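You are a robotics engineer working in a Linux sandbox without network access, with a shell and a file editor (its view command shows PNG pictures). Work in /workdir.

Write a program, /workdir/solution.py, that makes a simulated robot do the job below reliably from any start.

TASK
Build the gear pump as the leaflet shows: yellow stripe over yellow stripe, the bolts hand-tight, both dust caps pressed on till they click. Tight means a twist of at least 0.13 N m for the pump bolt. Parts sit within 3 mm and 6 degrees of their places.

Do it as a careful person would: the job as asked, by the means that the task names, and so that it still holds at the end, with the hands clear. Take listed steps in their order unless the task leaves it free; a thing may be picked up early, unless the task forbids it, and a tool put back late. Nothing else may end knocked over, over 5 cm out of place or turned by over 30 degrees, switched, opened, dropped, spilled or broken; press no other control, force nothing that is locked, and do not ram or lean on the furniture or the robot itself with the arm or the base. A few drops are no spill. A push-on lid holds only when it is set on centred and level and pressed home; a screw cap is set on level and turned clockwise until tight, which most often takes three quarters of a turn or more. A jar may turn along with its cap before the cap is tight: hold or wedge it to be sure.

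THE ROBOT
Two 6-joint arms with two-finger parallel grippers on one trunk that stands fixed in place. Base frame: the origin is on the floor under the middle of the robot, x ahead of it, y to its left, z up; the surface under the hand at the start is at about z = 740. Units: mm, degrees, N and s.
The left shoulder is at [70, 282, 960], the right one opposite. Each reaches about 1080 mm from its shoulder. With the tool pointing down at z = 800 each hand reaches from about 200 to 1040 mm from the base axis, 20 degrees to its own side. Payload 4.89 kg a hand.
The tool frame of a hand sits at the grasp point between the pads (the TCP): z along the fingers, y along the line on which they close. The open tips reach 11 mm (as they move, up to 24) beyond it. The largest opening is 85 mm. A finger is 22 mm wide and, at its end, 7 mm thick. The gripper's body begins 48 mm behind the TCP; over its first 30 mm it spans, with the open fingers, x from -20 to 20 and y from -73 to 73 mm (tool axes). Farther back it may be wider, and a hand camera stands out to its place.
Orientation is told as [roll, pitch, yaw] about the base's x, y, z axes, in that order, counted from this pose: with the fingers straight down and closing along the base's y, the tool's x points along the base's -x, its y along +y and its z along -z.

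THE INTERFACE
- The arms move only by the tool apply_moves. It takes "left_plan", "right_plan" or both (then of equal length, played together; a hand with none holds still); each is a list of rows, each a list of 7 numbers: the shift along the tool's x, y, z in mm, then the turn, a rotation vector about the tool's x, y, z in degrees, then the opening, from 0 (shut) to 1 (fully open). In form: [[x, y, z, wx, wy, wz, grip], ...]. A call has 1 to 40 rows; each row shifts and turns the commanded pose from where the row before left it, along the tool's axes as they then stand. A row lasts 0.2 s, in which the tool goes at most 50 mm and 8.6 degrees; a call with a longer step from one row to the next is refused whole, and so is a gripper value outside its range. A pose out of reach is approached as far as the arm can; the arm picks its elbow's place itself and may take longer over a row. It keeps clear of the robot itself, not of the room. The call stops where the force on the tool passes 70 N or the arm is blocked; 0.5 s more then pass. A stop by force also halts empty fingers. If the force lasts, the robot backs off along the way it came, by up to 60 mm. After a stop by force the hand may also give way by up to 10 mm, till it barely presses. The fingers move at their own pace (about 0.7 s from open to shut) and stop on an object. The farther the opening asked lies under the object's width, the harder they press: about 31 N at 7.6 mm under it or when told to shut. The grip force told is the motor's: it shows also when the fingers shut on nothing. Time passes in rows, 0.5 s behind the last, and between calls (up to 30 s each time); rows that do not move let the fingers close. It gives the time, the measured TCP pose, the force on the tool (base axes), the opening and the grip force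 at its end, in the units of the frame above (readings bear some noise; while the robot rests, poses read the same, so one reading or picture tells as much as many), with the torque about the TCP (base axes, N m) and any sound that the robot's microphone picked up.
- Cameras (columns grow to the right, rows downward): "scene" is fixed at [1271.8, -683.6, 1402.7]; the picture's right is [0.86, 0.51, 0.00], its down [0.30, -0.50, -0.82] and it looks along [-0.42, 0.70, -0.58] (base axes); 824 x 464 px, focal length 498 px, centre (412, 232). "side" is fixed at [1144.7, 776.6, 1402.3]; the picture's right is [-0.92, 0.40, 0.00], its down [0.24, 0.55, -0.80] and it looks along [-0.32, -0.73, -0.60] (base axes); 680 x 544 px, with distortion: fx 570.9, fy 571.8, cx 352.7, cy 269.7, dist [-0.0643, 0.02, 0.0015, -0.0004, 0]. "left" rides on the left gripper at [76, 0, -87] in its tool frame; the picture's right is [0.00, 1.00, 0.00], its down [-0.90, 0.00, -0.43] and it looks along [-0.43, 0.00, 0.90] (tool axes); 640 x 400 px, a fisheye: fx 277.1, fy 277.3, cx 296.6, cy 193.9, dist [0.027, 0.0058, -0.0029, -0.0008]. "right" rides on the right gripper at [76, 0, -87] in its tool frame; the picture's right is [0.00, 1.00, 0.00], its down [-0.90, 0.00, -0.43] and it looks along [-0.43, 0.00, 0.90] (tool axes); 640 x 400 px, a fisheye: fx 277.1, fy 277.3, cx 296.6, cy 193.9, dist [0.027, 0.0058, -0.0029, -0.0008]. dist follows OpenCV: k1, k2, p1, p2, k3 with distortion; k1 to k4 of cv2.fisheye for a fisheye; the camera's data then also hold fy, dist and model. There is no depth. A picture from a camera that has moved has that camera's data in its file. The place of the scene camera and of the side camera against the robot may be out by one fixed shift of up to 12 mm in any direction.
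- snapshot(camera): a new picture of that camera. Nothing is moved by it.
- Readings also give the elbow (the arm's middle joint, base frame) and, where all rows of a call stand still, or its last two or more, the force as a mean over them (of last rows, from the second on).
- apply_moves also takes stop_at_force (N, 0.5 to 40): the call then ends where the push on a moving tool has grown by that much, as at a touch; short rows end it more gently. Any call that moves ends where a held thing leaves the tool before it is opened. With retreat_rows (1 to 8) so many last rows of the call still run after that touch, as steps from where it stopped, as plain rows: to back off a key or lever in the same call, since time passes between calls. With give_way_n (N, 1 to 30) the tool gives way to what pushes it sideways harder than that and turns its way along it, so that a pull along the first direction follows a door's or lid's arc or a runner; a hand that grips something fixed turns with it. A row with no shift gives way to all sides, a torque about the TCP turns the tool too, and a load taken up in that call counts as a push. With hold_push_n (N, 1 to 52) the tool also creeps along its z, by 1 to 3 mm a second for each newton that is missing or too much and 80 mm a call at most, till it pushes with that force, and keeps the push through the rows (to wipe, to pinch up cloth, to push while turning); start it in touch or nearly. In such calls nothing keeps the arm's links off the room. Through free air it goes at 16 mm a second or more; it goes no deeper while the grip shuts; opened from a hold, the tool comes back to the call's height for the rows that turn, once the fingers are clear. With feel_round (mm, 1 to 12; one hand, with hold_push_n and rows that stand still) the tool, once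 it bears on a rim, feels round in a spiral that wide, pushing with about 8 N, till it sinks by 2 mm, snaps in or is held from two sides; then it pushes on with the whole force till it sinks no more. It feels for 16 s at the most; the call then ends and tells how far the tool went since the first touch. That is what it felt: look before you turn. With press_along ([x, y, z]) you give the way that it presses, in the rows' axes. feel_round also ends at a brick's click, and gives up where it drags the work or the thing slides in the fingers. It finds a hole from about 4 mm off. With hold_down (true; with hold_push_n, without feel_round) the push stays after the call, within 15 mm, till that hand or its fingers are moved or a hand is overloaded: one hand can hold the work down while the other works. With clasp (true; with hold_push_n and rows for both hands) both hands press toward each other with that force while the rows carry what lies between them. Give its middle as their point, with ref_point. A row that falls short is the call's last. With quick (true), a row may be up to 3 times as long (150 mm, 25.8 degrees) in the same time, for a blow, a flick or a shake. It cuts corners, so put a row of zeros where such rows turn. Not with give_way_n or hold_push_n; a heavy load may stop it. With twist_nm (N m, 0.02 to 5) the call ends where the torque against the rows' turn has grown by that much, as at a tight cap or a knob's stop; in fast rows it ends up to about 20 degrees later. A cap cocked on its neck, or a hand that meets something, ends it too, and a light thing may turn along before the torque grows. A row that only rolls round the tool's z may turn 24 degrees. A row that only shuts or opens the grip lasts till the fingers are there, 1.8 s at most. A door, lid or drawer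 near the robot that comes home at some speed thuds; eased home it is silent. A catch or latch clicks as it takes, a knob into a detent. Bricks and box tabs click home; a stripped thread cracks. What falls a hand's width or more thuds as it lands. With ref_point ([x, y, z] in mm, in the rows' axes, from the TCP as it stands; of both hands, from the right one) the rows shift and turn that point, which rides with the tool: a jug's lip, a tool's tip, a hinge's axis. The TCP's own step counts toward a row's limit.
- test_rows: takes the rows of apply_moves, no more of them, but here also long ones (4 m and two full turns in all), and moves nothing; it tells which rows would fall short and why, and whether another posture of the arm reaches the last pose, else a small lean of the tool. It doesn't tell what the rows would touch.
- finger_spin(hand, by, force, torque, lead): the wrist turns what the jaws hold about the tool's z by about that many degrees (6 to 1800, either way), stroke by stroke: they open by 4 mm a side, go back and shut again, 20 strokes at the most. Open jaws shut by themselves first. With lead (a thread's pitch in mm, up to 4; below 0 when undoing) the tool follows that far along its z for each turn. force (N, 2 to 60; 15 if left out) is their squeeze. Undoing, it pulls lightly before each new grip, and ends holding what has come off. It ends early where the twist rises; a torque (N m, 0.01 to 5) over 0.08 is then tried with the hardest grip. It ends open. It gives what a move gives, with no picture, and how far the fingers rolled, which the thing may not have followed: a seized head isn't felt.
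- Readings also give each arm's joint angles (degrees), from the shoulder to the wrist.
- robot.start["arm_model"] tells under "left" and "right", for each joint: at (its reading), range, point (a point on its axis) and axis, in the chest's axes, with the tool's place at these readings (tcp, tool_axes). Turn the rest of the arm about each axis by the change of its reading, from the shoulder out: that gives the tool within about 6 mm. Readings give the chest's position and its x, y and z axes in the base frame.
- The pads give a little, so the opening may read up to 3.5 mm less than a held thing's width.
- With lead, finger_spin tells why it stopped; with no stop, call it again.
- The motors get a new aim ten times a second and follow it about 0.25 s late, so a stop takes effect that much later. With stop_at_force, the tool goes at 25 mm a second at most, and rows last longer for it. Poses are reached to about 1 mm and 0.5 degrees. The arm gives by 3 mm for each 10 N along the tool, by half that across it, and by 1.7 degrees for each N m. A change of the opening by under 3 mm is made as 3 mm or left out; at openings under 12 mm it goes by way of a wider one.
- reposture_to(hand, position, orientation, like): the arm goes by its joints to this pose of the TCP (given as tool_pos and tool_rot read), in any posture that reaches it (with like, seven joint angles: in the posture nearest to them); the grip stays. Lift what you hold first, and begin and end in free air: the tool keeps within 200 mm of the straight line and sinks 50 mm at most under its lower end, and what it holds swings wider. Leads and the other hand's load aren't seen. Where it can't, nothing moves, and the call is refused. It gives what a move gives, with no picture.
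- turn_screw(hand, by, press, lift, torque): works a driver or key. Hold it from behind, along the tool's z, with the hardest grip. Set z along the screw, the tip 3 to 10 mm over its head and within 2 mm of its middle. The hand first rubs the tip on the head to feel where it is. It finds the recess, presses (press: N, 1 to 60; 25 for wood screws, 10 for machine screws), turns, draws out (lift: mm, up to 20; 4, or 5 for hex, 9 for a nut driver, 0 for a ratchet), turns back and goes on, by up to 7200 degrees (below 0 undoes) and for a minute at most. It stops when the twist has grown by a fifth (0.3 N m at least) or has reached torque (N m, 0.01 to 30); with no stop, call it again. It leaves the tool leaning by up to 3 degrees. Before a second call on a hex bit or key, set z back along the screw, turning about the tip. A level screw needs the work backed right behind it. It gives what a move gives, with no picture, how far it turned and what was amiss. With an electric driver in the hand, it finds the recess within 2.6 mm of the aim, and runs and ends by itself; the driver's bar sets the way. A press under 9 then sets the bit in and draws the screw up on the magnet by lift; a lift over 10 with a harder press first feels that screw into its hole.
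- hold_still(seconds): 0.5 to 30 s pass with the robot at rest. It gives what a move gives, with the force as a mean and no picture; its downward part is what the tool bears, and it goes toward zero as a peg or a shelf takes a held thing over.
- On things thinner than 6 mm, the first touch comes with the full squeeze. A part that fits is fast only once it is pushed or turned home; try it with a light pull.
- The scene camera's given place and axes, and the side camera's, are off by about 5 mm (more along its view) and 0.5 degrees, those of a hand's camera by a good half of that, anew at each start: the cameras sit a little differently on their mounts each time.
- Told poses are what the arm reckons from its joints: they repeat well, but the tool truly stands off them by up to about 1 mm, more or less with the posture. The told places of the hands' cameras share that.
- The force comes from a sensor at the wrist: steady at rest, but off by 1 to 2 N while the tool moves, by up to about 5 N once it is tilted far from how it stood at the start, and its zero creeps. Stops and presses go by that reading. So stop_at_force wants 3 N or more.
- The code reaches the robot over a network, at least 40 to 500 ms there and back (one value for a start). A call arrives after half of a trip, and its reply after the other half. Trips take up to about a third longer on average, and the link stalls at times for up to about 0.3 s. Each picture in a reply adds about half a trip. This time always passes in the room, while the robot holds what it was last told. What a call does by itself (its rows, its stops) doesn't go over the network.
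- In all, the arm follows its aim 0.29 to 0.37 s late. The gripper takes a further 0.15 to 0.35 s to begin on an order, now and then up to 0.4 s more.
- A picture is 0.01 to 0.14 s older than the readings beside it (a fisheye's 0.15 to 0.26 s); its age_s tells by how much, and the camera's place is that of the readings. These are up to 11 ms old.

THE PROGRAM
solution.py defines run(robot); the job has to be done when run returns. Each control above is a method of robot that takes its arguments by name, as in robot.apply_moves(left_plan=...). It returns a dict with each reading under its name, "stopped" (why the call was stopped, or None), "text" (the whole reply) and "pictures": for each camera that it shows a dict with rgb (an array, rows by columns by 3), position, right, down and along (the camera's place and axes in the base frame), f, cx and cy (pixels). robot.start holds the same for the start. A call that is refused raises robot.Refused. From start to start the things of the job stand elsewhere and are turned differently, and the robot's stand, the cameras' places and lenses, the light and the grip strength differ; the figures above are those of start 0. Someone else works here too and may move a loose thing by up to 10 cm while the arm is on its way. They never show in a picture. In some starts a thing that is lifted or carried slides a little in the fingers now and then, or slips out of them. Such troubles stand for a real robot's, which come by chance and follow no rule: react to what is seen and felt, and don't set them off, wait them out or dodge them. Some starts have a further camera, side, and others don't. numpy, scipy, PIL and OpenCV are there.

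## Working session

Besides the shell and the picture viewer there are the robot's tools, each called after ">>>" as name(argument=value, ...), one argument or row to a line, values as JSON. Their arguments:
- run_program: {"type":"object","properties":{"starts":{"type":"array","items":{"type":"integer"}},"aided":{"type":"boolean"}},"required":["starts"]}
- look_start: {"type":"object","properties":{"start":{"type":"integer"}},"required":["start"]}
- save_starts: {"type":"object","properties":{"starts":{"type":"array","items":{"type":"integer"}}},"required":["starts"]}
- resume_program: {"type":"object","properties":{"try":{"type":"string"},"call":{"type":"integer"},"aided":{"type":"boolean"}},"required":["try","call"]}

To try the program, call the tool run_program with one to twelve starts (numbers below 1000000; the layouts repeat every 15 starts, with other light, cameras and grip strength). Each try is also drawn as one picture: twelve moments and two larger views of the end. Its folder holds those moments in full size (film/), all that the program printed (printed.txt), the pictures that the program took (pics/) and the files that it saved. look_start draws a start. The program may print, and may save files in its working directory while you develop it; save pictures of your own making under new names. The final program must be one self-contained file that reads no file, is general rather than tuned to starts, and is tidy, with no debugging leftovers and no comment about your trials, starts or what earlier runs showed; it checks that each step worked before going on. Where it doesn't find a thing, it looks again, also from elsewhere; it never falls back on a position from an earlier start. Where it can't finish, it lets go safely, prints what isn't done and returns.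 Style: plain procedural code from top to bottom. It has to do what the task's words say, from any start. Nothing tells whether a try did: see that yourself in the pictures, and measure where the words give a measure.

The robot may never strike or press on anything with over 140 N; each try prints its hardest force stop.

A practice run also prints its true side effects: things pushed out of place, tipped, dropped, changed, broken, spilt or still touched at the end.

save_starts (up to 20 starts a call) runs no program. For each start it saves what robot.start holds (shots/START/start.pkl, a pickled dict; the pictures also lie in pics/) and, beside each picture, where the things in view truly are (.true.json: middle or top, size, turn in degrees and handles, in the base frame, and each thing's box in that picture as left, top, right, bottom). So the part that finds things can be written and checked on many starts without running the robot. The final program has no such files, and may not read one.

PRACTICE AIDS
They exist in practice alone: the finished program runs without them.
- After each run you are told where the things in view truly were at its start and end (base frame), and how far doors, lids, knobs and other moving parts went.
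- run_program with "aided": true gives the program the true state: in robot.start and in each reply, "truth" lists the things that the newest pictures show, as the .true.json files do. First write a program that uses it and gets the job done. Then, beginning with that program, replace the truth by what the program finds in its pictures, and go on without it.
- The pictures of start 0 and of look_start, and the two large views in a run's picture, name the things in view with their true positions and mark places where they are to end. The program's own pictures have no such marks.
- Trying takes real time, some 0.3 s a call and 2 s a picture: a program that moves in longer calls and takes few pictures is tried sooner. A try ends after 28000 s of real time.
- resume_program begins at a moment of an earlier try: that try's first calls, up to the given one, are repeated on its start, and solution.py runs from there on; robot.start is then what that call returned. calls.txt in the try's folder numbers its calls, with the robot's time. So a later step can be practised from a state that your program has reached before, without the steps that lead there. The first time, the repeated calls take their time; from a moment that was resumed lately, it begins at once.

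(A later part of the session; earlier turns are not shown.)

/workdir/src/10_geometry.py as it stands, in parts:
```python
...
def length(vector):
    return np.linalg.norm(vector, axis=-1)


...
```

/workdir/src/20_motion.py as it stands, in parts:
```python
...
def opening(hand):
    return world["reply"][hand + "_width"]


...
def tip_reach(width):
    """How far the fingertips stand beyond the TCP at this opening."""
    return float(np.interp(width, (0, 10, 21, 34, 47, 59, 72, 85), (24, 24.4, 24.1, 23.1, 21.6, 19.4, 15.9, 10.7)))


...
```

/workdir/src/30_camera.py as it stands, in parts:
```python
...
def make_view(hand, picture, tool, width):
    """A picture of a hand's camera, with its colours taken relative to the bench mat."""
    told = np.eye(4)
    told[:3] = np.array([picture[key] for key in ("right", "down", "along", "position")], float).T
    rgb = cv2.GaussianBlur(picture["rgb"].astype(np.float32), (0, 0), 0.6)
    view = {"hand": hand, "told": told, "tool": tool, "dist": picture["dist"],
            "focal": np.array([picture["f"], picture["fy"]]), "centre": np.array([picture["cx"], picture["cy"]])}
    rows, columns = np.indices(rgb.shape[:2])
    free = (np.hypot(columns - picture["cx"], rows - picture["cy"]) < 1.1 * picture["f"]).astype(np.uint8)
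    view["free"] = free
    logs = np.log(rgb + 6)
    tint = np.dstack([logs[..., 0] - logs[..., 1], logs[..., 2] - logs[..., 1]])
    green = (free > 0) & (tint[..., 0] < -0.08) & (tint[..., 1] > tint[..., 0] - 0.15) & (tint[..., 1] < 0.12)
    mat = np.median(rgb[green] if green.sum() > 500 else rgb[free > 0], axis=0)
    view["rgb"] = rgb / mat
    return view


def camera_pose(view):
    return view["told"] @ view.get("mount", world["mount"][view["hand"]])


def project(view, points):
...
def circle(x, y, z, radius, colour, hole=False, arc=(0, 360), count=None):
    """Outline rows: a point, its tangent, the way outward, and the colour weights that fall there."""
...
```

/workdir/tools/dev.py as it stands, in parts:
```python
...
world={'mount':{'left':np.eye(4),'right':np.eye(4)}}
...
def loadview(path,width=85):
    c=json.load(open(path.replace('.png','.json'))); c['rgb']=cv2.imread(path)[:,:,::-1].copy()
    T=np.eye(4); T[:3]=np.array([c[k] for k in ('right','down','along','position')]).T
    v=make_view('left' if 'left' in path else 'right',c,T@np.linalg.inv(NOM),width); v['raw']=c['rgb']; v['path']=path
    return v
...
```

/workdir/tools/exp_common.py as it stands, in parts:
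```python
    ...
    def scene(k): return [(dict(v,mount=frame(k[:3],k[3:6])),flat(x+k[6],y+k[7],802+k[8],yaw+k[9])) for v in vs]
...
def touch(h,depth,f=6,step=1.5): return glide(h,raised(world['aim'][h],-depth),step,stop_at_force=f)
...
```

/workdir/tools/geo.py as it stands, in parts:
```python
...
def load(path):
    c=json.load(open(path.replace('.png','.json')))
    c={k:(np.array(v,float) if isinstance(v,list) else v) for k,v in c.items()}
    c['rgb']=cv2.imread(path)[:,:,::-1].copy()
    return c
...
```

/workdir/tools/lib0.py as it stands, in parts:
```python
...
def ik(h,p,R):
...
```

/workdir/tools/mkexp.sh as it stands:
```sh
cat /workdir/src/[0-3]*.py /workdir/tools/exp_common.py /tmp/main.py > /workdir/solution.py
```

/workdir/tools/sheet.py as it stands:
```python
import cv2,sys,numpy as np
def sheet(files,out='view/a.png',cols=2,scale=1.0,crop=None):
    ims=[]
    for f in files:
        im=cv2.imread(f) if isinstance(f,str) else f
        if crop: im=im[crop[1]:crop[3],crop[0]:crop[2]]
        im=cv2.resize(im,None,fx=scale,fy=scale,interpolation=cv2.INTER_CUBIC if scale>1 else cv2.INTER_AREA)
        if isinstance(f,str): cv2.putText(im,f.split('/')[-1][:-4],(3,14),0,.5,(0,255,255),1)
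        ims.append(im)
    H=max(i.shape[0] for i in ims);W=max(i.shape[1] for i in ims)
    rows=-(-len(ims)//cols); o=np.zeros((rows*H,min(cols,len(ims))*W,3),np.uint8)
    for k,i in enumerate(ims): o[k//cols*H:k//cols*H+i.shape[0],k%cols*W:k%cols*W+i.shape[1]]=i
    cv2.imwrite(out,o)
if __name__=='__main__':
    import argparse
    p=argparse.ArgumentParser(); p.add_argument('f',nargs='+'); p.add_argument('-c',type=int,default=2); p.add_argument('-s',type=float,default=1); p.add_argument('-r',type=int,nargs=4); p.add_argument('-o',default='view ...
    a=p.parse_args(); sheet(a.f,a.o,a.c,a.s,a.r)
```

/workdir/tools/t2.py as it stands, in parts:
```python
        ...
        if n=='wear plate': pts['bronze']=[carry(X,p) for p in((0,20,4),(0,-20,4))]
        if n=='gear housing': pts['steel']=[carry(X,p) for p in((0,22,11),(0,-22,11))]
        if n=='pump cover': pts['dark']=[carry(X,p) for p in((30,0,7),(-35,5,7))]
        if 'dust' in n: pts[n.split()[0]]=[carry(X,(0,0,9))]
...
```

View /workdir/view/a.png

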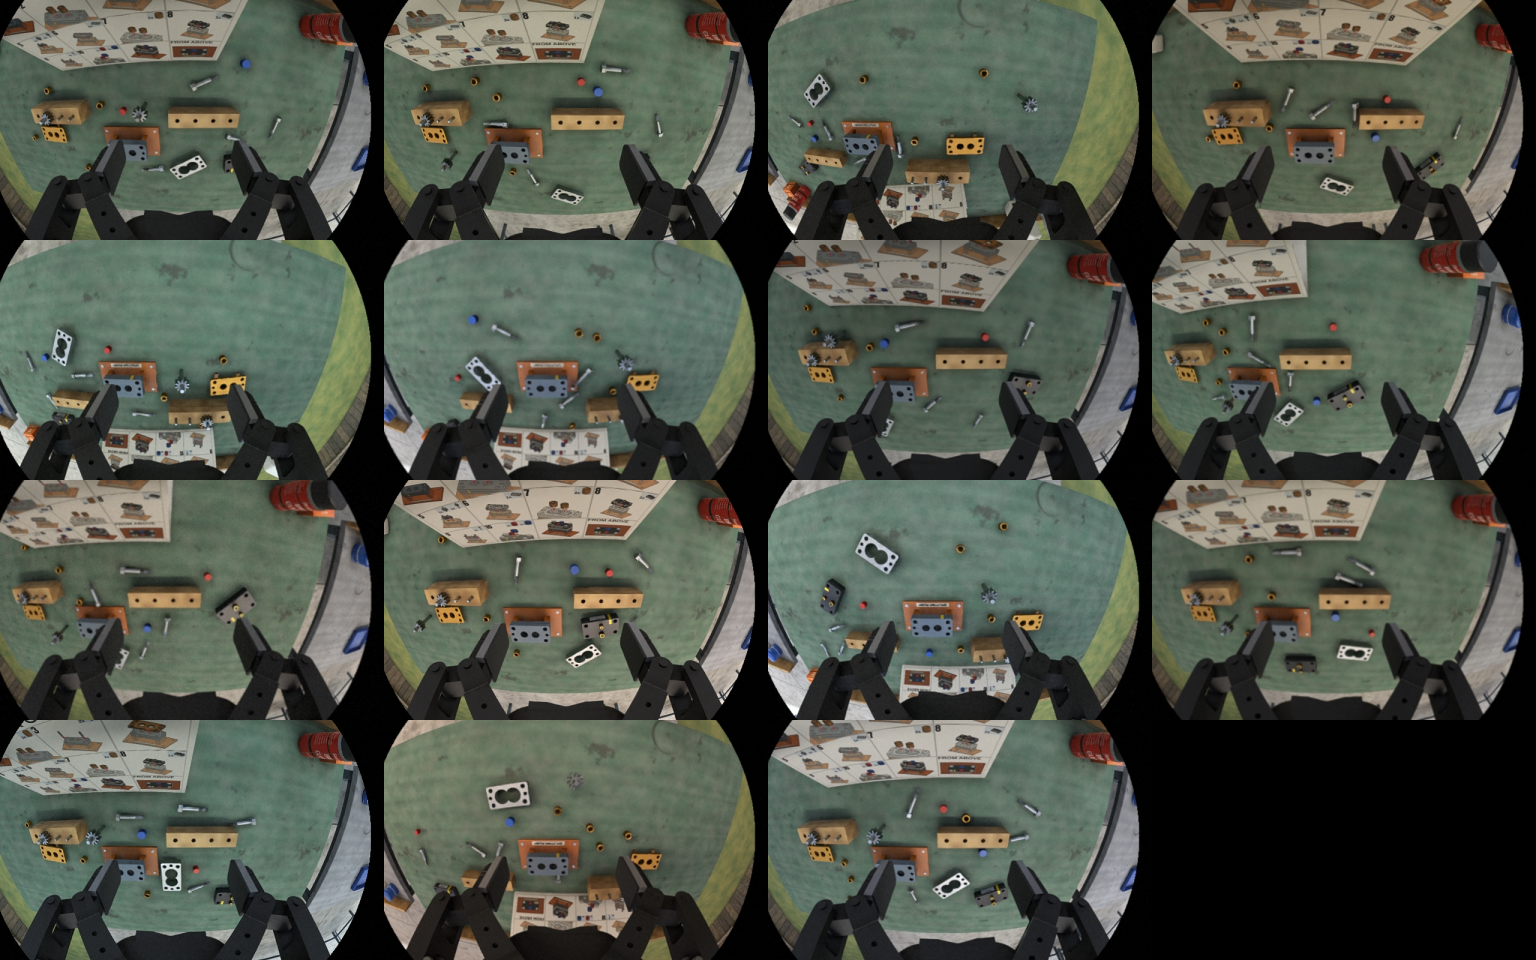

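```bash
cd /workdir; ls runs/003_start0/pics/*.png | wc -l; python3 - <<'E'
import sys; sys.path.insert(0,'tools')
from dev import *
# most oblique close views of the base and of rack 2, the leaflet's back
world['mount']['left']=np.load('tools/mount0.npy') if np.load('tools/mount0.npy').shape==(4,4) else np.eye(4)
ims=[]
for d,c in (('runs/003_start0',(860,0,775)),('runs/004_start13',(840,100,775)),('runs/007_start13',(840,100,775)),('runs/002_start2',(840,-100,775))):
    L=[]
    for f in sorted(glob.glob(d+'/pics/*_[lr]*.png')):
        v=loadview(f); uv=project(v,np.array([c],float))[0]; e=camera_pose(v)[:3,3]-c
        if 120<uv[0]<480 and 40<uv[1]<230 and length(e)<330: L.append((e[2]/length(e),f,uv,length(e)))
    L.sort(key=lambda t:t[0])
    for s,f,uv,dist in L[:2]:
        print(f,round(s,2),round(dist)); im=cv2.imread(f); h=int(26000/dist)
        ims.append(cv2.resize(cv2.getRectSubPix(im,(2*h,2*h),tuple(map(float,uv))),(390,390),interpolation=cv2.INTER_CUBIC))
sheet(ims,cols=4)
E
```

```text
31
runs/003_start0/pics/027_left.png 0.9 240
runs/003_start0/pics/029_left.png 0.91 214
runs/007_start13/pics/007_left.png 0.83 197
runs/007_start13/pics/193_left.png 0.85 229
```

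View /workdir/view/a.png

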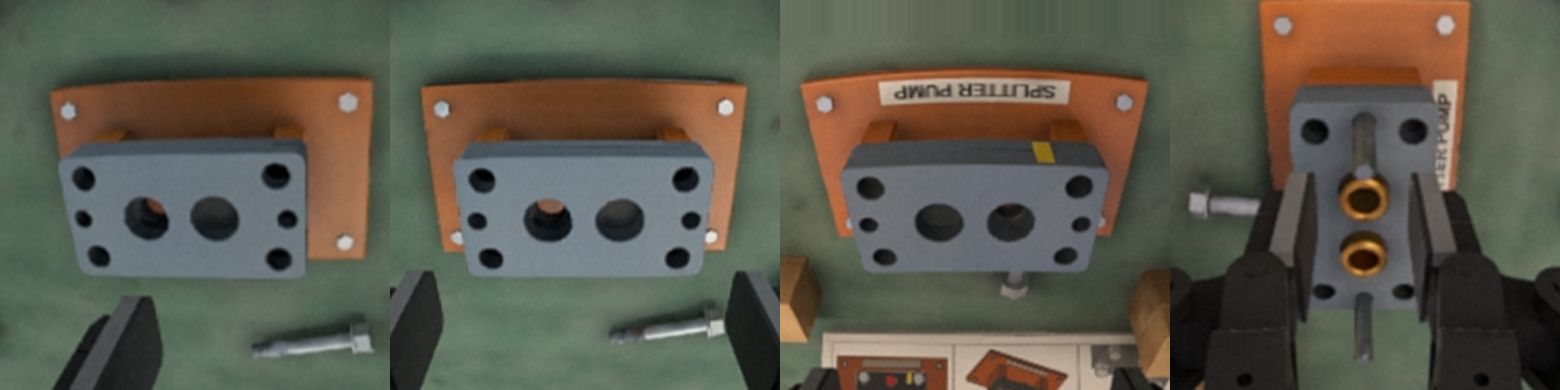

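```bash
cd /workdir; mkdir -p old; cp -r src old/src1; rm src/*.py
cat > src/00_head.py <<'E'
"""Builds the gear pump as its leaflet shows. Units: mm, degrees, N.

The hands' cameras map the bench and are calibrated on the pump's base. Each part is then
looked at closely, gripped, set down and gripped anew where reach asks for it, worked into
its place under a light push, and checked by touch.
"""
import itertools

import cv2
import numpy as np
from scipy import ndimage
from scipy.spatial.transform import Rotation

BENCH = 740.0
SIDE = {"left": 1, "right": -1}
DOWN = np.diag([-1.0, 1.0, -1.0, 1.0])
UP = np.array([0.0, 0.0, 1.0])

world = {}


class Trouble(Exception):
    """Something that another attempt may get over."""
E
cat > src/05_kit.py <<'E'


# ---------------------------------------------------------------- the kit

# Logarithms of red over green, blue over green and brightness, each relative to the bench mat.
COLOURS = {"mat": (0, 0, 0), "orange": (0.61, -0.2, 0), "slate": (0.08, 0.23, 0.2), "wood": (0.38, -0.2, 0.2),
           "bronze": (0.5, -0.62, 0.1), "steel": (0.16, 0.15, 0.5), "grey": (0.14, 0.17, 0.1),
           "black": (0.16, 0.15, -0.4), "paper": (0.22, 0.04, 0.3), "yellow": (0.33, -0.8, 0.4),
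           "red": (1.15, 0.06, 0), "blue": (-0.24, 0.72, 0)}


def slab(colour, size_x, size_y, low, high, corner=4.0, at=(0, 0), edged=True):
    """A box with rounded upright edges; edged says that its outline shows well in pictures."""
    return {"colour": colour, "middle": np.array([*at, (low + high) / 2]), "corner": corner, "edged": edged,
            "half": np.array([size_x, size_y, high - low]) / 2}


def rod(colour, diameter, low, high, at=(0, 0), edged=True):
    return slab(colour, diameter, diameter, low, high, diameter / 2, at, edged)


def pair(x, radius):
    return [(-x, 0, radius), (x, 0, radius)]


BORE_X, DOWEL_X, PORT_Y = 15.5, 46.0, 15.0
BOLT_PLACES = [(-42, -19), (42, 19), (42, -19), (-42, 19)]
BOLT_HOLES = [(x, y, 5.6) for x, y in BOLT_PLACES]
STRIPE_X = -27.5

# Each shape stands on z = 0 as in the finished pump; the holes go through its first piece.
PIECES = {
    "leaflet": [slab("paper", 420, 305, 0, 3, 1)],
    "leaflet foot": [slab(None, 420, 190, 0, 6, 1, (0, 85)), slab(None, 420, 70, 0, 140, 1, (0, 125))],
    "base": [slab("slate", 108, 58, 42, 62), slab("orange", 170, 100, 0, 6, 2, edged=False),
             slab(None, 14, 58, 6, 42, 1, (-46, 0), False), slab(None, 14, 58, 6, 42, 1, (46, 0), False)],
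    "tall rack": [slab("wood", 190, 50, 0, 60)],
    "low rack": [slab("wood", 180, 40, 0, 45)],
    "plate stand": [slab(None, 96, 72, 0, 8.5)],
    "wear plate": [slab("bronze", 108, 58, 0, 8)],
    "housing": [slab("steel", 108, 58, 0, 22)],
    "cover": [slab("black", 108, 58, 0, 28), slab("yellow", 8, 17, 27, 28.2, 0.5, (STRIPE_X, -20.5)),
              rod(None, 15.5, 28, 42, (0, PORT_Y)), rod(None, 10.5, 28, 42, (0, -PORT_Y))],
    "drive gear": [rod("grey", 12, 0, 100), rod("grey", 36, 56, 78, edged=False)],
    "idler gear": [rod("grey", 12, 0, 62), rod("grey", 36, 18, 40, edged=False)],
    "dowel": [rod("grey", 8, 0, 50)],
    "bushing": [rod("bronze", 20, 0, 20)],
    "bolt": [rod("steel", 10, 21, 65), rod("grey", 9, 0, 21), rod("steel", 20, 65, 67), rod("steel", 17, 67, 76)],
    "red cap": [rod("red", 18, 0, 18)],
    "blue cap": [rod("blue", 23, 0, 18)],
}
HOLES = {
    "base": pair(BORE_X, 10.3) + pair(DOWEL_X, 4.2) + BOLT_HOLES,
    "wear plate": pair(BORE_X, 10.7) + pair(DOWEL_X, 4.4) + BOLT_HOLES,
    "housing": pair(BORE_X, 18.7) + pair(DOWEL_X, 4.4) + BOLT_HOLES,
    "cover": BOLT_HOLES,
    "bushing": [(0, 0, 6.2)],
}
PLATES = ("wear plate", "housing", "cover")
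COUNTS = {"wear plate": 1, "housing": 1, "cover": 1, "idler gear": 1, "drive gear": 1, "dowel": 2,
          "bushing": 4, "red cap": 1, "blue cap": 1, "bolt": 4}

# The leaflet's steps: the part, and where its foot belongs in the frame of the base.
STEPS = ([("bushing", (x, 0, 50)) for x in (-BORE_X, BORE_X)]
         + [("dowel", (x, 0, 50)) for x in (-DOWEL_X, DOWEL_X)]
         + [("wear plate", (0, 0, 62)), ("idler gear", (BORE_X, 0, 52)), ("drive gear", (-BORE_X, 0, 14)),
            ("housing", (0, 0, 70))]
         + [("bushing", (x, 0, 92)) for x in (-BORE_X, BORE_X)]
         + [("cover", (0, 0, 92.7))]
         + [("bolt", (x, y, 62)) for x, y in BOLT_PLACES]
         + [("red cap", (0, -PORT_Y, 122)), ("blue cap", (0, PORT_Y, 122))])
E
cat > src/10_geometry.py <<'E'


# ---------------------------------------------------------------- poses and solids

def frame(position=(0, 0, 0), turn=(0, 0, 0)):
    """A 4 x 4 pose from a position and a rotation vector."""
    pose = np.eye(4)
    pose[:3, :3] = cv2.Rodrigues(np.radians(np.array(turn, float)))[0]
    pose[:3, 3] = position
    return pose


def flat(x, y, z, yaw=0.0):
    return frame((x, y, z), (0, 0, yaw))


def pointing(yaw, tilt):
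    """The tool pointing down, its fingers swung by tilt away from its camera's side."""
    return flat(0, 0, 0, yaw) @ frame(turn=(0, -tilt, 0)) @ DOWN


def inverse(pose):
    return np.linalg.inv(pose)


def carry(pose, points):
    return np.asarray(points, float) @ pose[:3, :3].T + pose[:3, 3]


def shifted(pose, shift):
    moved = pose.copy()
    moved[..., :3, 3] += shift
    return moved


def raised(pose, height):
    return shifted(pose, (0, 0, height))


def turned(pose, turn, about):
    """The pose after a turn, given in the base's axes, about a point."""
    return frame(about, turn) @ shifted(pose, -np.asarray(about))


def turn_of(pose):
    return np.degrees(Rotation.from_matrix(pose[..., :3, :3]).as_rotvec())


def yaw_of(pose):
    return np.degrees(np.arctan2(pose[1, 0], pose[0, 0]))


def length(vector):
    return np.sqrt(np.einsum("...i,...i", vector, vector))


def unit(vector):
    return vector / (length(vector)[..., None] + 1e-12)


def ring(radius, count, start=0.0):
    angles = np.radians(start + np.arange(count) * 360 / count)
    return radius * np.stack([np.cos(angles), np.sin(angles), 0 * angles], 1)


def gap(a, b):
    """Distance and angle between two poses."""
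    return length(a[..., :3, 3] - b[..., :3, 3]), length(turn_of(inverse(a) @ b))


def between(a, b, step):
    """Poses along the straight way from a to b, without a and with b."""
    distance, angle = gap(a, b)
    count = int(max(1, np.ceil(distance / step), np.ceil(angle / 7)))
    turn, shift = turn_of(inverse(a) @ b), b[:3, 3] - a[:3, 3]
    return [shifted(a @ frame(turn=turn * share), shift * share) for share in np.arange(1, count + 1) / count]


def make_thing(kind, pose, pieces=None):
    pieces = pieces or PIECES[kind]
    low = np.min([piece["middle"] - piece["half"] for piece in pieces], 0)
    high = np.max([piece["middle"] + piece["half"] for piece in pieces], 0)
    return {"kind": kind, "pose": pose, "pieces": pieces, "fitted": False, "middle": (low + high) / 2,
            "corners": np.array(list(itertools.product(*zip(low, high))))}


def middle_of(thing):
    return carry(thing["pose"], thing["middle"])


def height_of(kind):
    return max(piece["middle"][2] + piece["half"][2] for piece in PIECES[kind])


def others(*things):
    return [thing for thing in world["things"] if not any(thing is one for one in things)]


def piece_distance(piece, points):
    over = abs(points - piece["middle"]) - piece["half"]
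    x, y, z = over[..., 0] + piece["corner"], over[..., 1] + piece["corner"], over[..., 2]
    side = np.hypot(np.maximum(x, 0), np.maximum(y, 0)) + np.minimum(np.maximum(x, y), 0) - piece["corner"]
    return np.hypot(np.maximum(side, 0), np.maximum(z, 0)) + np.minimum(np.maximum(side, z), 0)


def distance_to(things, points, far=90.0):
    """Each point's distance to the nearest of these things, below 0 inside."""
    nearest = np.full(points.shape[:-1], far)
    for thing in things:
        corners = carry(thing["pose"], thing["corners"])
        near = np.ones(nearest.shape, bool)
        for axis, (low, high) in enumerate(zip(corners.min(0) - far, corners.max(0) + far)):
            near &= (points[..., axis] > low) & (points[..., axis] < high)
        if near.any():
            local = carry(inverse(thing["pose"]), points[near])
            nearest[near] = np.min([nearest[near]] + [piece_distance(piece, local) for piece in thing["pieces"]], 0)
    return nearest


def rim_of(piece, spacing):
    """Points round a piece at the height of its middle, with the way outward at each."""
    corner, (x, y) = piece["corner"], piece["half"][:2] - piece["corner"]
    points, outward = [], []
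    for quarter, centre in enumerate(np.array([(x, y, 0), (-x, y, 0), (-x, -y, 0), (x, -y, 0)])):
        count = int(np.ceil(2.5 * corner / spacing))
        ways = ring(1, 4 * count, 45 / count)[quarter * count:(quarter + 1) * count]
        side, reach = ring(1, 4)[quarter], (y, x)[quarter % 2]
        back = np.arange(spacing / 2, 2 * reach, spacing)[:, None] * np.cross(side, UP)
        points += [centre + corner * side + back, centre + corner * ways]
        outward += [np.tile(side, (len(back), 1)), ways]
    return piece["middle"] + np.vstack(points), np.vstack(outward)


def skin_of(kind):
    """Points on a part's sides, in its own frame."""
    rims = [(piece, rim_of(piece, 14)[0]) for piece in PIECES[kind]]
    return np.vstack([rim + share * piece["half"][2] * UP for piece, rim in rims
                      for share in np.linspace(-1, 1, 2 + int(piece["half"][2] / 8))])


def resting(kind, way):
    """How a thing rests on a level surface at z = 0."""
    if kind == "leaflet":
        return frame((0, 76, 136), (60, 0, 0))
    if way == "lying" and kind == "bolt":
        return frame((-38, 0, 4.6), (0, 85.2, 0))
    if way == "lying":
        return frame((-height_of(kind) / 2, 0, max(piece["half"][0] for piece in PIECES[kind])), (0, 90, 0))
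    return frame((0, 0, height_of(kind)), (180, 0, 0)) if way == "upside down" else np.eye(4)
E
cat > src/15_arm.py <<'E'


# ---------------------------------------------------------------- the arms

UPPER_ARM, FOREARM, WRIST_ASIDE, WRIST_AHEAD, HAND_LENGTH = 425.0, 392.0, 134.0, 100.0, 242.0
JOINT_RANGES = np.array([(-120, 120), (-60, 108), (9, 160), (-20, 250), (18, 162), (-172, 172)], float)


def shoulder_of(hand):
    return np.array([60.0, 420.0 * SIDE[hand], 960.0])


def joints_for(hand, poses):
    """The six joint angles for each tool pose; not finite where the arm cannot take it."""
    side, x, z = SIDE[hand], poses[..., :3, 0], poses[..., :3, 2]
    hub = poses[..., :3, 3] - HAND_LENGTH * z - shoulder_of(hand)
    with np.errstate(invalid="ignore"):
        heading = np.arctan2(hub[..., 1], hub[..., 0]) + side * np.arcsin(WRIST_ASIDE / length(hub[..., :2]))
        ahead = np.stack([np.cos(heading), np.sin(heading), 0 * heading], -1)
        left = np.cross(UP, ahead)
        link = unit(np.cross(z, left))
        wrist = hub - WRIST_AHEAD * link
        out, up = (wrist * ahead).sum(-1), wrist[..., 2]
        elbow = np.arccos((out ** 2 + up ** 2 - UPPER_ARM ** 2 - FOREARM ** 2) / (2 * UPPER_ARM * FOREARM))
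        lift = np.arctan2(out, up) - np.arctan2(FOREARM * np.sin(elbow), UPPER_ARM + FOREARM * np.cos(elbow))
        pitch = lift + elbow + np.arctan2(link[..., 2], (link * ahead).sum(-1))
        swing = np.pi / 2 + side * np.arctan2((z * left).sum(-1), (z * np.cross(left, link)).sum(-1))
        roll = side * np.arctan2((np.cross(link, x) * z).sum(-1), -(link * x).sum(-1))
        joints = np.degrees(np.stack([-side * heading, lift, elbow, pitch, swing, roll], -1))
    return joints


def links_of(hand, joints):
    """The tool poses for these joint angles, and balls (x, y, z, radius) that enclose the arm."""
    side, angles = SIDE[hand], np.radians(joints)[..., None]
    heading, lift, elbow, pitch, swing, roll = np.moveaxis(angles, -2, 0)
    ahead = np.concatenate([np.cos(heading), -side * np.sin(heading), 0 * heading], -1)
    left = np.cross(UP, ahead)
    inward = -side * left
    bend = shoulder_of(hand) + UPPER_ARM * (ahead * np.sin(lift) + UP * np.cos(lift))
    wrist = bend + FOREARM * (ahead * np.sin(lift + elbow) + UP * np.cos(lift + elbow))
    link = ahead * np.cos(lift + elbow - pitch) - UP * np.sin(lift + elbow - pitch)
    hub = wrist + WRIST_ASIDE * inward + WRIST_AHEAD * link
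    z = np.cross(left, link) * np.sin(swing) + inward * np.cos(swing)
    x = side * np.cross(z, link) * np.sin(roll) - link * np.cos(roll)
    poses = np.zeros(z.shape[:-1] + (4, 4))
    poses[..., :3, :], poses[..., 3, 3] = np.stack([x, np.cross(z, x), z, hub + HAND_LENGTH * z], -1), 1
    tubes = [(shoulder_of(hand) + 138 * inward, bend + 138 * inward, 58, 9), (bend + 30 * inward, bend + 145 * inward, 62, 3),
             (bend + 7 * inward, wrist + 7 * inward, 48, 10), (wrist, wrist + 150 * inward, 50, 4),
             (hub - 125 * link, hub + 15 * link, 50, 4), (hub - 20 * z, hub + 100 * z, 48, 4)]
    balls = [np.concatenate([a + (b - a) * share, radius + 0 * heading], -1)
             for a, b, radius, count in tubes for share in np.linspace(0, 1, count)]
    return poses, np.stack(balls, -2)


def tip_reach(width):
    """How far the fingertips stand beyond the TCP at this opening."""
    return float(np.interp(width, (0, 10, 21, 34, 47, 59, 72, 85), (24, 24.4, 24.1, 23.1, 21.6, 19.4, 15.9, 10.7)))


def finger_balls(width):
    """The finger on the +y side as balls in the tool's frame: the pad, and the links behind it."""
    y, z = width / 2, tip_reach(width)
    crank = np.interp(width, (0, 58, 85), (56, 62, 62)), np.interp(width, (0, 85), (-64, -88))
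    pad = [(x, y + out, z - back, 0) for x in (-11, 0, 11)
           for out, back in ((0, 0), (7, 0), (0, 9), (14, 7), (0, 18), (15, 18), (0, 28), (17, 28), (0, 37))]
    links = [ball for x in (-1, 1) for ball in (
        (7 * x, y + 17, z - 40, 6.5), (9 * x, y + 25.5, z - 51, 7), (14 * x, y + 7.5, z - 44.5, 6),
        (9 * x, (y + 25.5 + crank[0]) / 2, (z - 51 + crank[1]) / 2, 8), (9 * x, *crank, 9))]
    return np.array(pad, float), np.array(links)


def hand_balls(width):
    finger = np.vstack(finger_balls(width))
    body = [(x, y, -60, 12) for x in (-8, 8) for y in (-25, 0, 25)]
    body += [(0, 0, -105, 42), (-41, 0, -100, 26), (48, 0, -108, 20), (72, 0, -96, 24), (90, 0, -96, 24)]
    return np.vstack([finger, finger * (1, -1, 1, 1), body])


def within_ranges(joints):
    return ((joints > JOINT_RANGES[:, 0]) & (joints < JOINT_RANGES[:, 1])).all(-1)


def room_at(hand, joints, balls, things):
    """For each row of joint angles, the least distance of the arm and these tool balls to the things and the bench."""
    poses, arm = links_of(hand, joints)
    centres = np.concatenate([arm[..., :3], balls[:, :3] @ poses[:, :3, :3].swapaxes(1, 2) + poses[:, None, :3, 3]], 1)
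    radii = np.concatenate([arm[0, :, 3], balls[:, 3]])
    return (distance_to(things, centres) - radii).min(1), (centres[..., 2] - radii).min(1) - BENCH


def strain(hand, poses, width, things):
    """How awkward each tool pose is, by its nearness to things and to the joints' ends; infinite where it cannot be."""
    joints = joints_for(hand, poses)
    cost, able = np.full(len(poses), np.inf), within_ranges(joints)
    if able.any():
        joints = joints[able]
        room, over_bench = room_at(hand, joints, hand_balls(width), things)
        awkward = 6 / (np.maximum(room, 0) + 1) ** 1.3 + (14 / joints[:, 2]) ** 2 + 0.3 * (joints[:, 5] / 172) ** 4
        cost[able] = np.where((room > 0.4) & (over_bench > 0.4), awkward, np.inf)
    return cost


def chain(stops):
    """Joint angles in small steps through these stops."""
    pace = np.array([0.7, 0.7, 1.0, 2.0, 2.0, 4.0])
    legs = [np.linspace(a, b, 2 + int((abs(b - a) / pace).sum()))[1:] for a, b in zip(stops, stops[1:])]
    return np.vstack([stops[0]] + legs)


def find_route(hand, start, goal, balls, things):
    """Tool poses from start to goal that keep clear of everything, or None."""
    first, last = joints_for(hand, np.array([start, goal]))
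    first[2] = first[2] if np.isfinite(first[2]) else np.nan
    if not np.isfinite([first, last]).all():
        return None
    end_room = np.minimum(*room_at(hand, np.array([first, last]), balls, things))
    lift, fold = np.array([0, -1, 0, -1, 0, 0]), np.array([0, -0.8, 1, 0.2, 0, 0])
    lifts = sorted(itertools.product((0, 3, 6, 10, 15, 22), repeat=2), key=sum)
    detours = [[first + a * lift, last + b * lift] for a, b in lifts]
    chance = np.random.default_rng(0)
    for _ in range(120):
        a, b, c = chance.uniform(0, (12, 12, 30))
        halfway = first + chance.uniform() * (last - first) + c * lift + chance.normal(0, 20) * fold
        halfway += chance.normal(0, (12, 0, 0, 10, 10, 30))
        detours.append([first + a * lift + chance.uniform(0, 12) * fold, halfway, last + b * lift + chance.uniform(0, 12) * fold])
    for wanted, detour in itertools.product((22, 8), detours):
        joints = chain([first, *detour, last])
        ends = np.array([first, last])
        if ((joints < np.minimum(JOINT_RANGES[:, 0], ends.min(0))) | (joints > np.maximum(JOINT_RANGES[:, 1], ends.max(0)))).any():
            continue
        poses = links_of(hand, joints)[0]
        gone = np.r_[0, np.cumsum(length(np.diff(poses[:, :3, 3], axis=0)))]
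        need = np.minimum(*(room - 1.5 + 0.25 * np.maximum(way - 50, 0) for room, way in zip(end_room, (gone, gone[-1] - gone))))
        if (np.minimum(*room_at(hand, joints, balls, things)) > np.minimum(need, wanted)).all():
            return poses
    return None
E
sed -i '/first\[2\] = first\[2\] if/d' src/15_arm.py
cat > tools/dev.py <<'E'
"""offline access to the program's parts"""
import glob, json, os, sys, pickle, time
import numpy as np, cv2
np.set_printoptions(precision=2,suppress=True,linewidth=150)
sys.path.insert(0,'/workdir/tools')
from sheet import sheet
for f in sorted(glob.glob('/workdir/src/[0-9]*.py')): exec(compile(open(f).read(),f,'exec'))
world.update(mount={'left':np.eye(4),'right':np.eye(4)},things=[],load={'left':None,'right':None})
NOM=np.eye(4); NOM[:3]=np.array([[0,1,0],[-.9030,0,-.4297],[-.4297,0,.9030],[76.2,0,-86.9]]).T
def loadview(path,width=85):
    c=json.load(open(path.replace('.png','.json'))); c['rgb']=cv2.imread(path)[:,:,::-1].copy()
    T=np.eye(4); T[:3]=np.array([c[k] for k in ('right','down','along','position')]).T
    v=make_view('left' if 'left' in path else 'right',c,T@np.linalg.inv(NOM),width); v['raw']=c['rgb']; v['path']=path
    return v
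def overlay(view,items,scale=5,size=None,px=200):
    uv=np.vstack([project(view,carry(p,o[:,:3])) for p,o in items]); c=(uv.min(0)+uv.max(0))/2
    h=size or int((uv.max(0)-uv.min(0)).max()/2+8); scale=scale if size else px/h
    M=np.array([[scale,0,-(c[0]-h)*scale],[0,scale,-(c[1]-h)*scale]])
    im=cv2.warpAffine(np.ascontiguousarray(view['raw'][:,:,::-1]),M,(int(2*h*scale),int(2*h*scale)),flags=cv2.INTER_CUBIC)
    for q in uv@M[:,:2].T+M[:,2]: cv2.circle(im,(int(round(q[0])),int(round(q[1]))),1,(255,0,255),-1)
    return im
NAMES={'bronze bushing':'bushing','dowel pin':'dowel','gear housing':'housing','pump cover':'cover','blue dust cap':'blue cap','red dust cap':'red cap','pump bolt':'bolt'}
def truths(s):
    return [dict(t,name=NAMES.get(t['name'],t['name'])) for t in json.load(open(f'/workdir/shots/{s%15}/pics/000_scene.true.json'))['things']]
E
cat > tools/t1.py <<'E'
from dev import *
import lib0
rng=np.random.default_rng(0)
for h in SIDE:
    P=np.array([shifted(pointing(rng.uniform(-170,170),rng.uniform(-50,50)),(rng.uniform(500,900),rng.uniform(-100,400)*SIDE[h],rng.uniform(760,1000))) for _ in range(200)])
    J=joints_for(h,P); ok=np.isfinite(J).all(1)
    Q=np.array([lib0.ik(h,p[:3,3],p[:3,:3])[0] for p in P])
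    print(ok.sum(),abs(J-Q)[ok].max(0),abs(links_of(h,J[ok])[0]-P[ok]).max())
print(joints_for('left',shifted(DOWN,(623.7,326.5,1091.4))),joints_for('right',shifted(DOWN,(662.8,-293.7,1023.9))))
print(rim_of(PIECES['housing'][0],30)[0])
E
python3 tools/t1.py
```

```text
174 [0. 0. 0. 0. 0. 0.] 1.8837909010471776e-10
175 [0. 0. 0. 0. 0. 0.] 1.894022716442123e-10
[-4.14  8.96 87.83 96.8  90.   -4.14] [ -0.73  16.74  88.21 104.95  90.    -0.73]
[[ 54.    10.    11.  ]
 [ 54.   -20.    11.  ]
 [ 52.83  27.83  11.  ]
 [-35.    29.    11.  ]
 [ -5.    29.    11.  ]
 [ 25.    29.    11.  ]
 [-52.83  27.83  11.  ]
 [-54.   -10.    11.  ]
 [-54.    20.    11.  ]
 [-52.83 -27.83  11.  ]
 [ 35.   -29.    11.  ]
 [  5.   -29.    11.  ]
 [-25.   -29.    11.  ]
 [ 52.83 -27.83  11.  ]]
```

```bash
cd /workdir; python3 - <<'E'
p='src/10_geometry.py'; s=open(p).read()
s=s.replace('''        back = np.arange(spacing / 2, 2 * reach, spacing)[:, None] * np.cross(side, UP)
''','''        steps = int(np.ceil(2 * reach / spacing))
        back = (np.arange(steps)[:, None] + 0.5) * 2 * reach / max(steps, 1) * np.cross(side, UP)
''')
open(p,'w').write(s)
E
cat > src/30_camera.py <<'E'


# ---------------------------------------------------------------- pictures

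def make_view(hand, picture, tool, width):
    """A picture of a hand's camera, with the fingers masked and its colours taken relative to the bench mat."""
    told = np.eye(4)
    told[:3] = np.array([picture[key] for key in ("right", "down", "along", "position")], float).T
    rgb = cv2.GaussianBlur(picture["rgb"].astype(np.float32), (0, 0), 0.6)
    view = {"hand": hand, "told": told, "dist": [float(k) for k in picture["dist"]],
            "focal": np.array([picture["f"], picture["fy"]]), "centre": np.array([picture["cx"], picture["cy"]])}
    rows, columns = np.indices(rgb.shape[:2])
    free = (np.hypot(columns - picture["cx"], rows - picture["cy"]) < 1.1 * picture["f"]).astype(np.uint8)
    pad, links = finger_balls(width)
    links = (links[:, None, :3] + links[:, None, 3:] * np.vstack([np.eye(3), -np.eye(3)])).reshape(-1, 3)
    palm = np.array([(x, y, z) for x in (-20, 20) for y in (0, 38) for z in (-52, -90)])
    for mirror in ((1, 1, 1), (1, -1, 1)):
        for points in (np.vstack([pad[:, :3], links[links[:, 2] > tip_reach(width) - 46]]), np.vstack([links, palm[palm[:, 1] > 0]]), palm):
            hull = cv2.convexHull(project(view, carry(tool, points * mirror)).astype(np.int32))
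            cv2.fillConvexPoly(free, hull, 0)
    view["free"] = cv2.erode(free, np.ones((5, 5), np.uint8), borderValue=0)
    logs = np.log(rgb + 6)
    red, blue = logs[..., 0] - logs[..., 1], logs[..., 2] - logs[..., 1]
    green = (free > 0) & (red < -0.08) & (blue > red - 0.15) & (blue < 0.12)
    view["rgb"] = rgb / np.median(rgb[green] if green.sum() > 500 else rgb[free > 0], axis=0)
    return view


def camera_pose(view):
    return view["told"] @ view.get("mount", world["mount"][view["hand"]])


def eye_of(view):
    return camera_pose(view)[:3, 3]


def project(view, points):
    pose = camera_pose(view).astype(points.dtype)
    local = (points - pose[:3, 3]) @ pose[:3, :3]
    radius = np.hypot(local[..., 0], local[..., 1]) + 1e-9
    angle = np.arctan2(radius, local[..., 2])
    a2, k = np.minimum(angle, 1.5) ** 2, view["dist"]
    bent = angle * (1 + a2 * (k[0] + a2 * (k[1] + a2 * (k[2] + a2 * k[3]))))
    return view["centre"] + view["focal"] * local[..., :2] * (bent / radius)[..., None]


def sample(image, pixels):
    """The picture's values at an array of pixel places."""
    places = pixels.astype(np.float32).reshape(-1, pixels.shape[-2], 2)
    values = cv2.remap(image, places[..., 0], places[..., 1], cv2.INTER_LINEAR)
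    return values.reshape(pixels.shape[:-1] + image.shape[2:])


def likeness(rgb, colour):
    """From 0 to 1, how like a colour of the kit these values are."""
    logs = np.log(rgb + 0.03)
    red, blue, bright = COLOURS[colour]
    tint = (logs[..., 0] - logs[..., 1] - red) ** 2 + (logs[..., 2] - logs[..., 1] - blue) ** 2
    shade = (logs[..., 0] + logs[..., 1] + logs[..., 2]) / 3 - bright
    return np.exp(-0.5 * (tint / (0.06 + 0.17 * (red ** 2 + blue ** 2) ** 0.5) ** 2 + (shade / 0.5) ** 2))


# ---------------------------------------------------------------- fitting outlines

def outline_of(thing, pose, eye, screens):
    """The thing's edges that show from the eye, in its own frame: points and their tangents."""
    local = carry(inverse(pose), eye)
    points, tangents = [], []
    for piece in thing["pieces"]:
        if not piece["edged"]:
            continue
        rim, outward = rim_of(piece, np.clip(piece["half"].max() / 12, 3.5, 15))
        facing = (unit(local - rim) * outward).sum(1) > 0.15
        for end in (1, -1):
            edge = rim + end * piece["half"][2] * UP
            shows = facing | (end * (local[2] - edge[0, 2]) > 0)
            shows &= (distance_to([dict(thing, pose=np.eye(4))], edge + 0.4 * (outward + end * UP)) > 0.2) | (piece["half"][2] < 1)
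            points.append(edge[shows])
            tangents.append(np.cross(UP, outward)[shows])
        if piece["corner"] == piece["half"][0]:
            way = (local - piece["middle"]) * (1, 1, 0)
            sine = min(piece["corner"] / length(way), 1.0)
            along = np.arange(2 - piece["half"][2], piece["half"][2] - 1, 3)[:, None] * UP
            for side in (1, -1):
                graze = sine * unit(way) + side * np.sqrt(1 - sine ** 2) * np.cross(UP, unit(way))
                points.append(piece["middle"] + piece["corner"] * graze + along)
                tangents.append(np.tile(UP, (len(along), 1)))
    body = thing["pieces"][0]
    face = body["middle"][2] + np.sign(local[2] - body["middle"][2]) * body["half"][2]
    for x, y, radius in HOLES.get(thing["kind"], []):
        ways = ring(1, int(np.clip(3 * radius, 16, 36)))
        edge = (x, y, face) + radius * ways
        shows = np.all([np.hypot(edge[:, 0] - a, edge[:, 1] - b) > r - 0.1 for a, b, r in HOLES[thing["kind"]]], 0)
        points.append(edge[shows])
        tangents.append(np.cross(UP, ways)[shows])
    points, tangents = np.vstack(points), np.vstack(tangents)
    placed = carry(pose, points)
    rays = placed[:, None] + unit(eye - placed)[:, None] * np.r_[1.5, 3:60:2.0, 60:120:6.0][:, None]
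    shows = distance_to([dict(thing, pose=pose)] + screens, rays, 5.0).min(1) > -0.3
    return points[shows], tangents[shows]


def find_edges(view, pose, outline, span):
    """For each outline point the nearest strong edge across it: place, normal, weight, and whether it is in view."""
    points = carry(pose, outline[0])
    pixels = project(view, points)
    normal = unit(project(view, points + 0.1 * outline[1] @ pose[:3, :3].T) - pixels)[:, ::-1] * (1, -1)
    offsets = np.arange(-span - 1, span + 1.01, 0.5)
    probes = pixels[:, None] + offsets[None, :, None] * normal[:, None]
    slope = sample(view["rgb"], probes - 0.6 * normal[:, None]) - sample(view["rgb"], probes + 0.6 * normal[:, None])
    fall = length(slope) + 3 * slope.std(2)
    peak = (fall[:, 1:-1] >= fall[:, :-2]) & (fall[:, 1:-1] >= fall[:, 2:])
    best = 1 + np.argmax(peak * np.sqrt(fall[:, 1:-1]) * np.exp(-0.5 * (offsets[1:-1] / span) ** 2), 1)
    each = np.arange(len(best))
    before, top, after = fall[each, best - 1], fall[each, best], fall[each, best + 1]
    offset = offsets[best] + 0.25 * np.clip((before - after) / np.minimum(before - 2 * top + after, -1e-6), -1, 1)
    seen = sample(view["free"], np.stack([pixels, pixels + offset[:, None] * normal], 1)).min(1) > 0
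    weight = seen * peak[each, best - 1] * np.clip((top - 0.04) / 0.15, 0, 1)
    return pixels + offset[:, None] * normal, normal, weight, seen


def fit_edges(thing, scene, spread, spans, screens=()):
    """Fits the numbers that scene(numbers) turns into pairs of a view and the thing's pose.

    Gives the numbers and the share of the visible outline that lies on an edge."""
    spread = np.array(spread, float)
    x = np.zeros(len(spread))
    for span in spans:
        pairs = scene(x * spread)
        outlines = [outline_of(thing, pose, eye_of(view), list(screens)) for view, pose in pairs]
        used = [i for i, outline in enumerate(outlines) if len(outline[0])]
        if not used:
            return x * spread, 0.0
        edges = {i: find_edges(*pairs[i], outlines[i], span) for i in used}
        weight, seen = (np.concatenate([edges[i][column] for i in used]) for column in (2, 3))

        def misses(numbers):
            moved = scene(numbers * spread)
            return np.concatenate([((project(moved[i][0], carry(moved[i][1], outlines[i][0])) - edges[i][0]) * edges[i][1]).sum(1)
                                   for i in used])

        miss = misses(x)
        slopes = np.stack([(misses(x + 0.01 * step) - miss) / 0.01 for step in np.eye(len(x))], 1)
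        change = np.zeros(len(x))
        for _ in range(8):
            trust = weight / (1 + ((miss + slopes @ change) / (0.3 * span)) ** 2)
            change = -np.linalg.solve(slopes.T @ (trust[:, None] * slopes) + 2 * np.eye(len(x)), slopes.T @ (trust * miss) + 2 * x)
        x = x + change
    on_edge = (weight > 0.3) & (abs(miss + slopes @ change) < 1.2)
    return x * spread, on_edge.sum() / max(seen.sum(), 0.3 * len(seen), 12)


def fit_resting(thing, views, spread=3.0, lift=0.01, spans=(5, 3, 2, 1.5)):
    """The pose of a thing at rest that suits these views best, and how well it does."""
    middle, axis = middle_of(thing), thing["pose"][:3, 2]
    across = np.cross(UP, axis)

    def pose_for(numbers):
        return shifted(turned(thing["pose"], numbers[3] * UP + numbers[4] * across, middle), numbers[:3])

    numbers, share = fit_edges(thing, lambda numbers: [(view, pose_for(numbers)) for view in views],
                               (spread, spread, lift, spread, lift), spans, others(thing))
    return pose_for(numbers), share
E
cat > src/35_finding.py <<'E'


# ---------------------------------------------------------------- finding things

def make_chart(views, low, high, cell):
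    """A grid over the bench on which the views are laid, height by height."""
    xs, ys = (np.arange(a, b, cell, dtype=np.float32) for a, b in zip(low, high))
    return {"views": views, "cell": cell, "places": np.stack(np.meshgrid(xs, ys, indexing="ij"), -1), "layers": {}}


def laid_views(chart, z):
    """For each view its colours at the chart's places at this height, and how much they count."""
    points = np.dstack([chart["places"], np.full(chart["places"].shape[:2], z, np.float32)])
    for view in chart["views"]:
        pixels, ray = project(view, points), eye_of(view).astype(np.float32) - points
        reach = length(ray)
        yield sample(view["rgb"], pixels), sample(view["free"], pixels) * np.maximum(ray[..., 2] / reach, 0) ** 5 * (300 / reach) ** 2


def layer(chart, colour, z):
    """How much of a colour the views show at each place at this height."""
    if (colour, z) not in chart["layers"]:
        total, weights = 0, 0.002
        for rgb, weight in laid_views(chart, z):
            total, weights = total + weight * likeness(rgb, colour), weights + weight
        chart["layers"][colour, z] = total / weights
    return chart["layers"][colour, z]


def marks_of(kind, rest, cell):
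    """A thing from above: places (x, y, z, weight) for each colour, weighted against the places round about."""
    thing = make_thing(kind, rest)
    corners = carry(rest, thing["corners"])
    low, high = corners.min(0) - (5 * cell + 8, 5 * cell + 8, 0), corners.max(0) + (5 * cell + 8, 5 * cell + 8, 0)
    grid = np.stack(np.meshgrid(*(np.arange(a + cell / 4, b, cell / 2) for a, b in zip(low[:2], high[:2])), indexing="ij"), -1)
    top, owner = np.full(grid.shape[:2], -1.0), np.full(grid.shape[:2], -1)
    for z in np.arange(0.1, high[2] + 1, max(1.0, cell / 2)):
        local = carry(inverse(rest), np.dstack([grid, np.full(grid.shape[:2], z)]))
        for index, piece in enumerate(thing["pieces"]):
            inside = piece_distance(piece, local) < cell / 8
            if index == 0 and abs(rest[2, 2]) > 0.9:
                for x, y, radius in HOLES.get(kind, []):
                    inside &= np.hypot(local[..., 0] - x, local[..., 1] - y) > radius
            top[inside], owner[inside] = z, index
    marks = {}
    for colour in {piece["colour"] for piece in thing["pieces"]} - {None}:
        own = np.isin(owner, [i for i, piece in enumerate(thing["pieces"]) if piece["colour"] == colour])
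        if own.sum() < 12:
            continue
        away, nearest = ndimage.distance_transform_edt(~own, cell / 2, return_indices=True)
        round_about = (away > 1 + cell / 2) & (away < 6 + 2 * cell) & ((owner < 0) | (colour == "yellow"))
        weight = own / own.sum() - round_about / round_about.sum()
        marks[colour] = np.dstack([grid, top[tuple(nearest)], weight])[weight != 0]
    return marks


def matches(chart, kind, way, floor, yaws=None):
    """Poses at which the chart shows this thing resting on this floor, with their scores, the best first."""
    rest, cell = resting(kind, way), chart["cell"]
    marks = marks_of(kind, rest, cell)
    if yaws is None:
        upright_rod = PIECES[kind][0]["corner"] == PIECES[kind][0]["half"][0] and way != "lying"
        one_way = kind in ("cover", "leaflet", "bolt", "drive gear")
        yaws = [0] if upright_rod else np.arange(0, 360 if one_way else 180, 5 if "rack" in kind or kind == "leaflet" else 9)
    scores, rung = [], 4 * cell
    for yaw in yaws:
        score = 1.0
        for colour, rows in marks.items():
            cells = np.round(carry(flat(0, 0, 0, yaw), rows[:, :3])[:, :2] / cell).astype(int)
            levels = rung * np.round((floor + rows[:, 2] - 2) / rung) + 2
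            reach, total = abs(cells).max(), 0
            for z in np.unique(levels):
                kernel = np.zeros((2 * reach + 1, 2 * reach + 1), np.float32)
                np.add.at(kernel, tuple((cells[levels == z] + reach).T), rows[levels == z, 3])
                total = total + cv2.filter2D(layer(chart, colour, z), -1, kernel, borderType=cv2.BORDER_CONSTANT)
            score = score * np.maximum(total, 0.01) ** (1 / len(marks))
        scores.append(score)
    best, which = np.max(scores, 0), np.argmax(scores, 0)
    peaks = np.argwhere((best == ndimage.maximum_filter(best, int(14 / cell) | 1)) & (best > 0.1))
    found = [(float(best[i, j]), flat(*chart["places"][i, j], floor, yaws[which[i, j]]) @ rest) for i, j in peaks]
    return sorted(found, key=lambda match: -match[0])[:40]
E
cat > tools/t3.py <<'E'
from dev import *
v=loadview('runs/008_start13/pics/195_left.png',74); v2=loadview('runs/007_start13/pics/036_left.png',19.6); v3=loadview('data/survey13/pics/004_right.png',85); v4=loadview('runs/007_start13/pics/117_left.png',8)
sheet([np.clip(x['raw'][:,:,::-1]+(1-x['free'][...,None])*np.array([0,0,70]),0,255).astype('u1') for x in (v,v2,v3,v4)])
E
python3 tools/t3.py
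```

```text
(no output)
```

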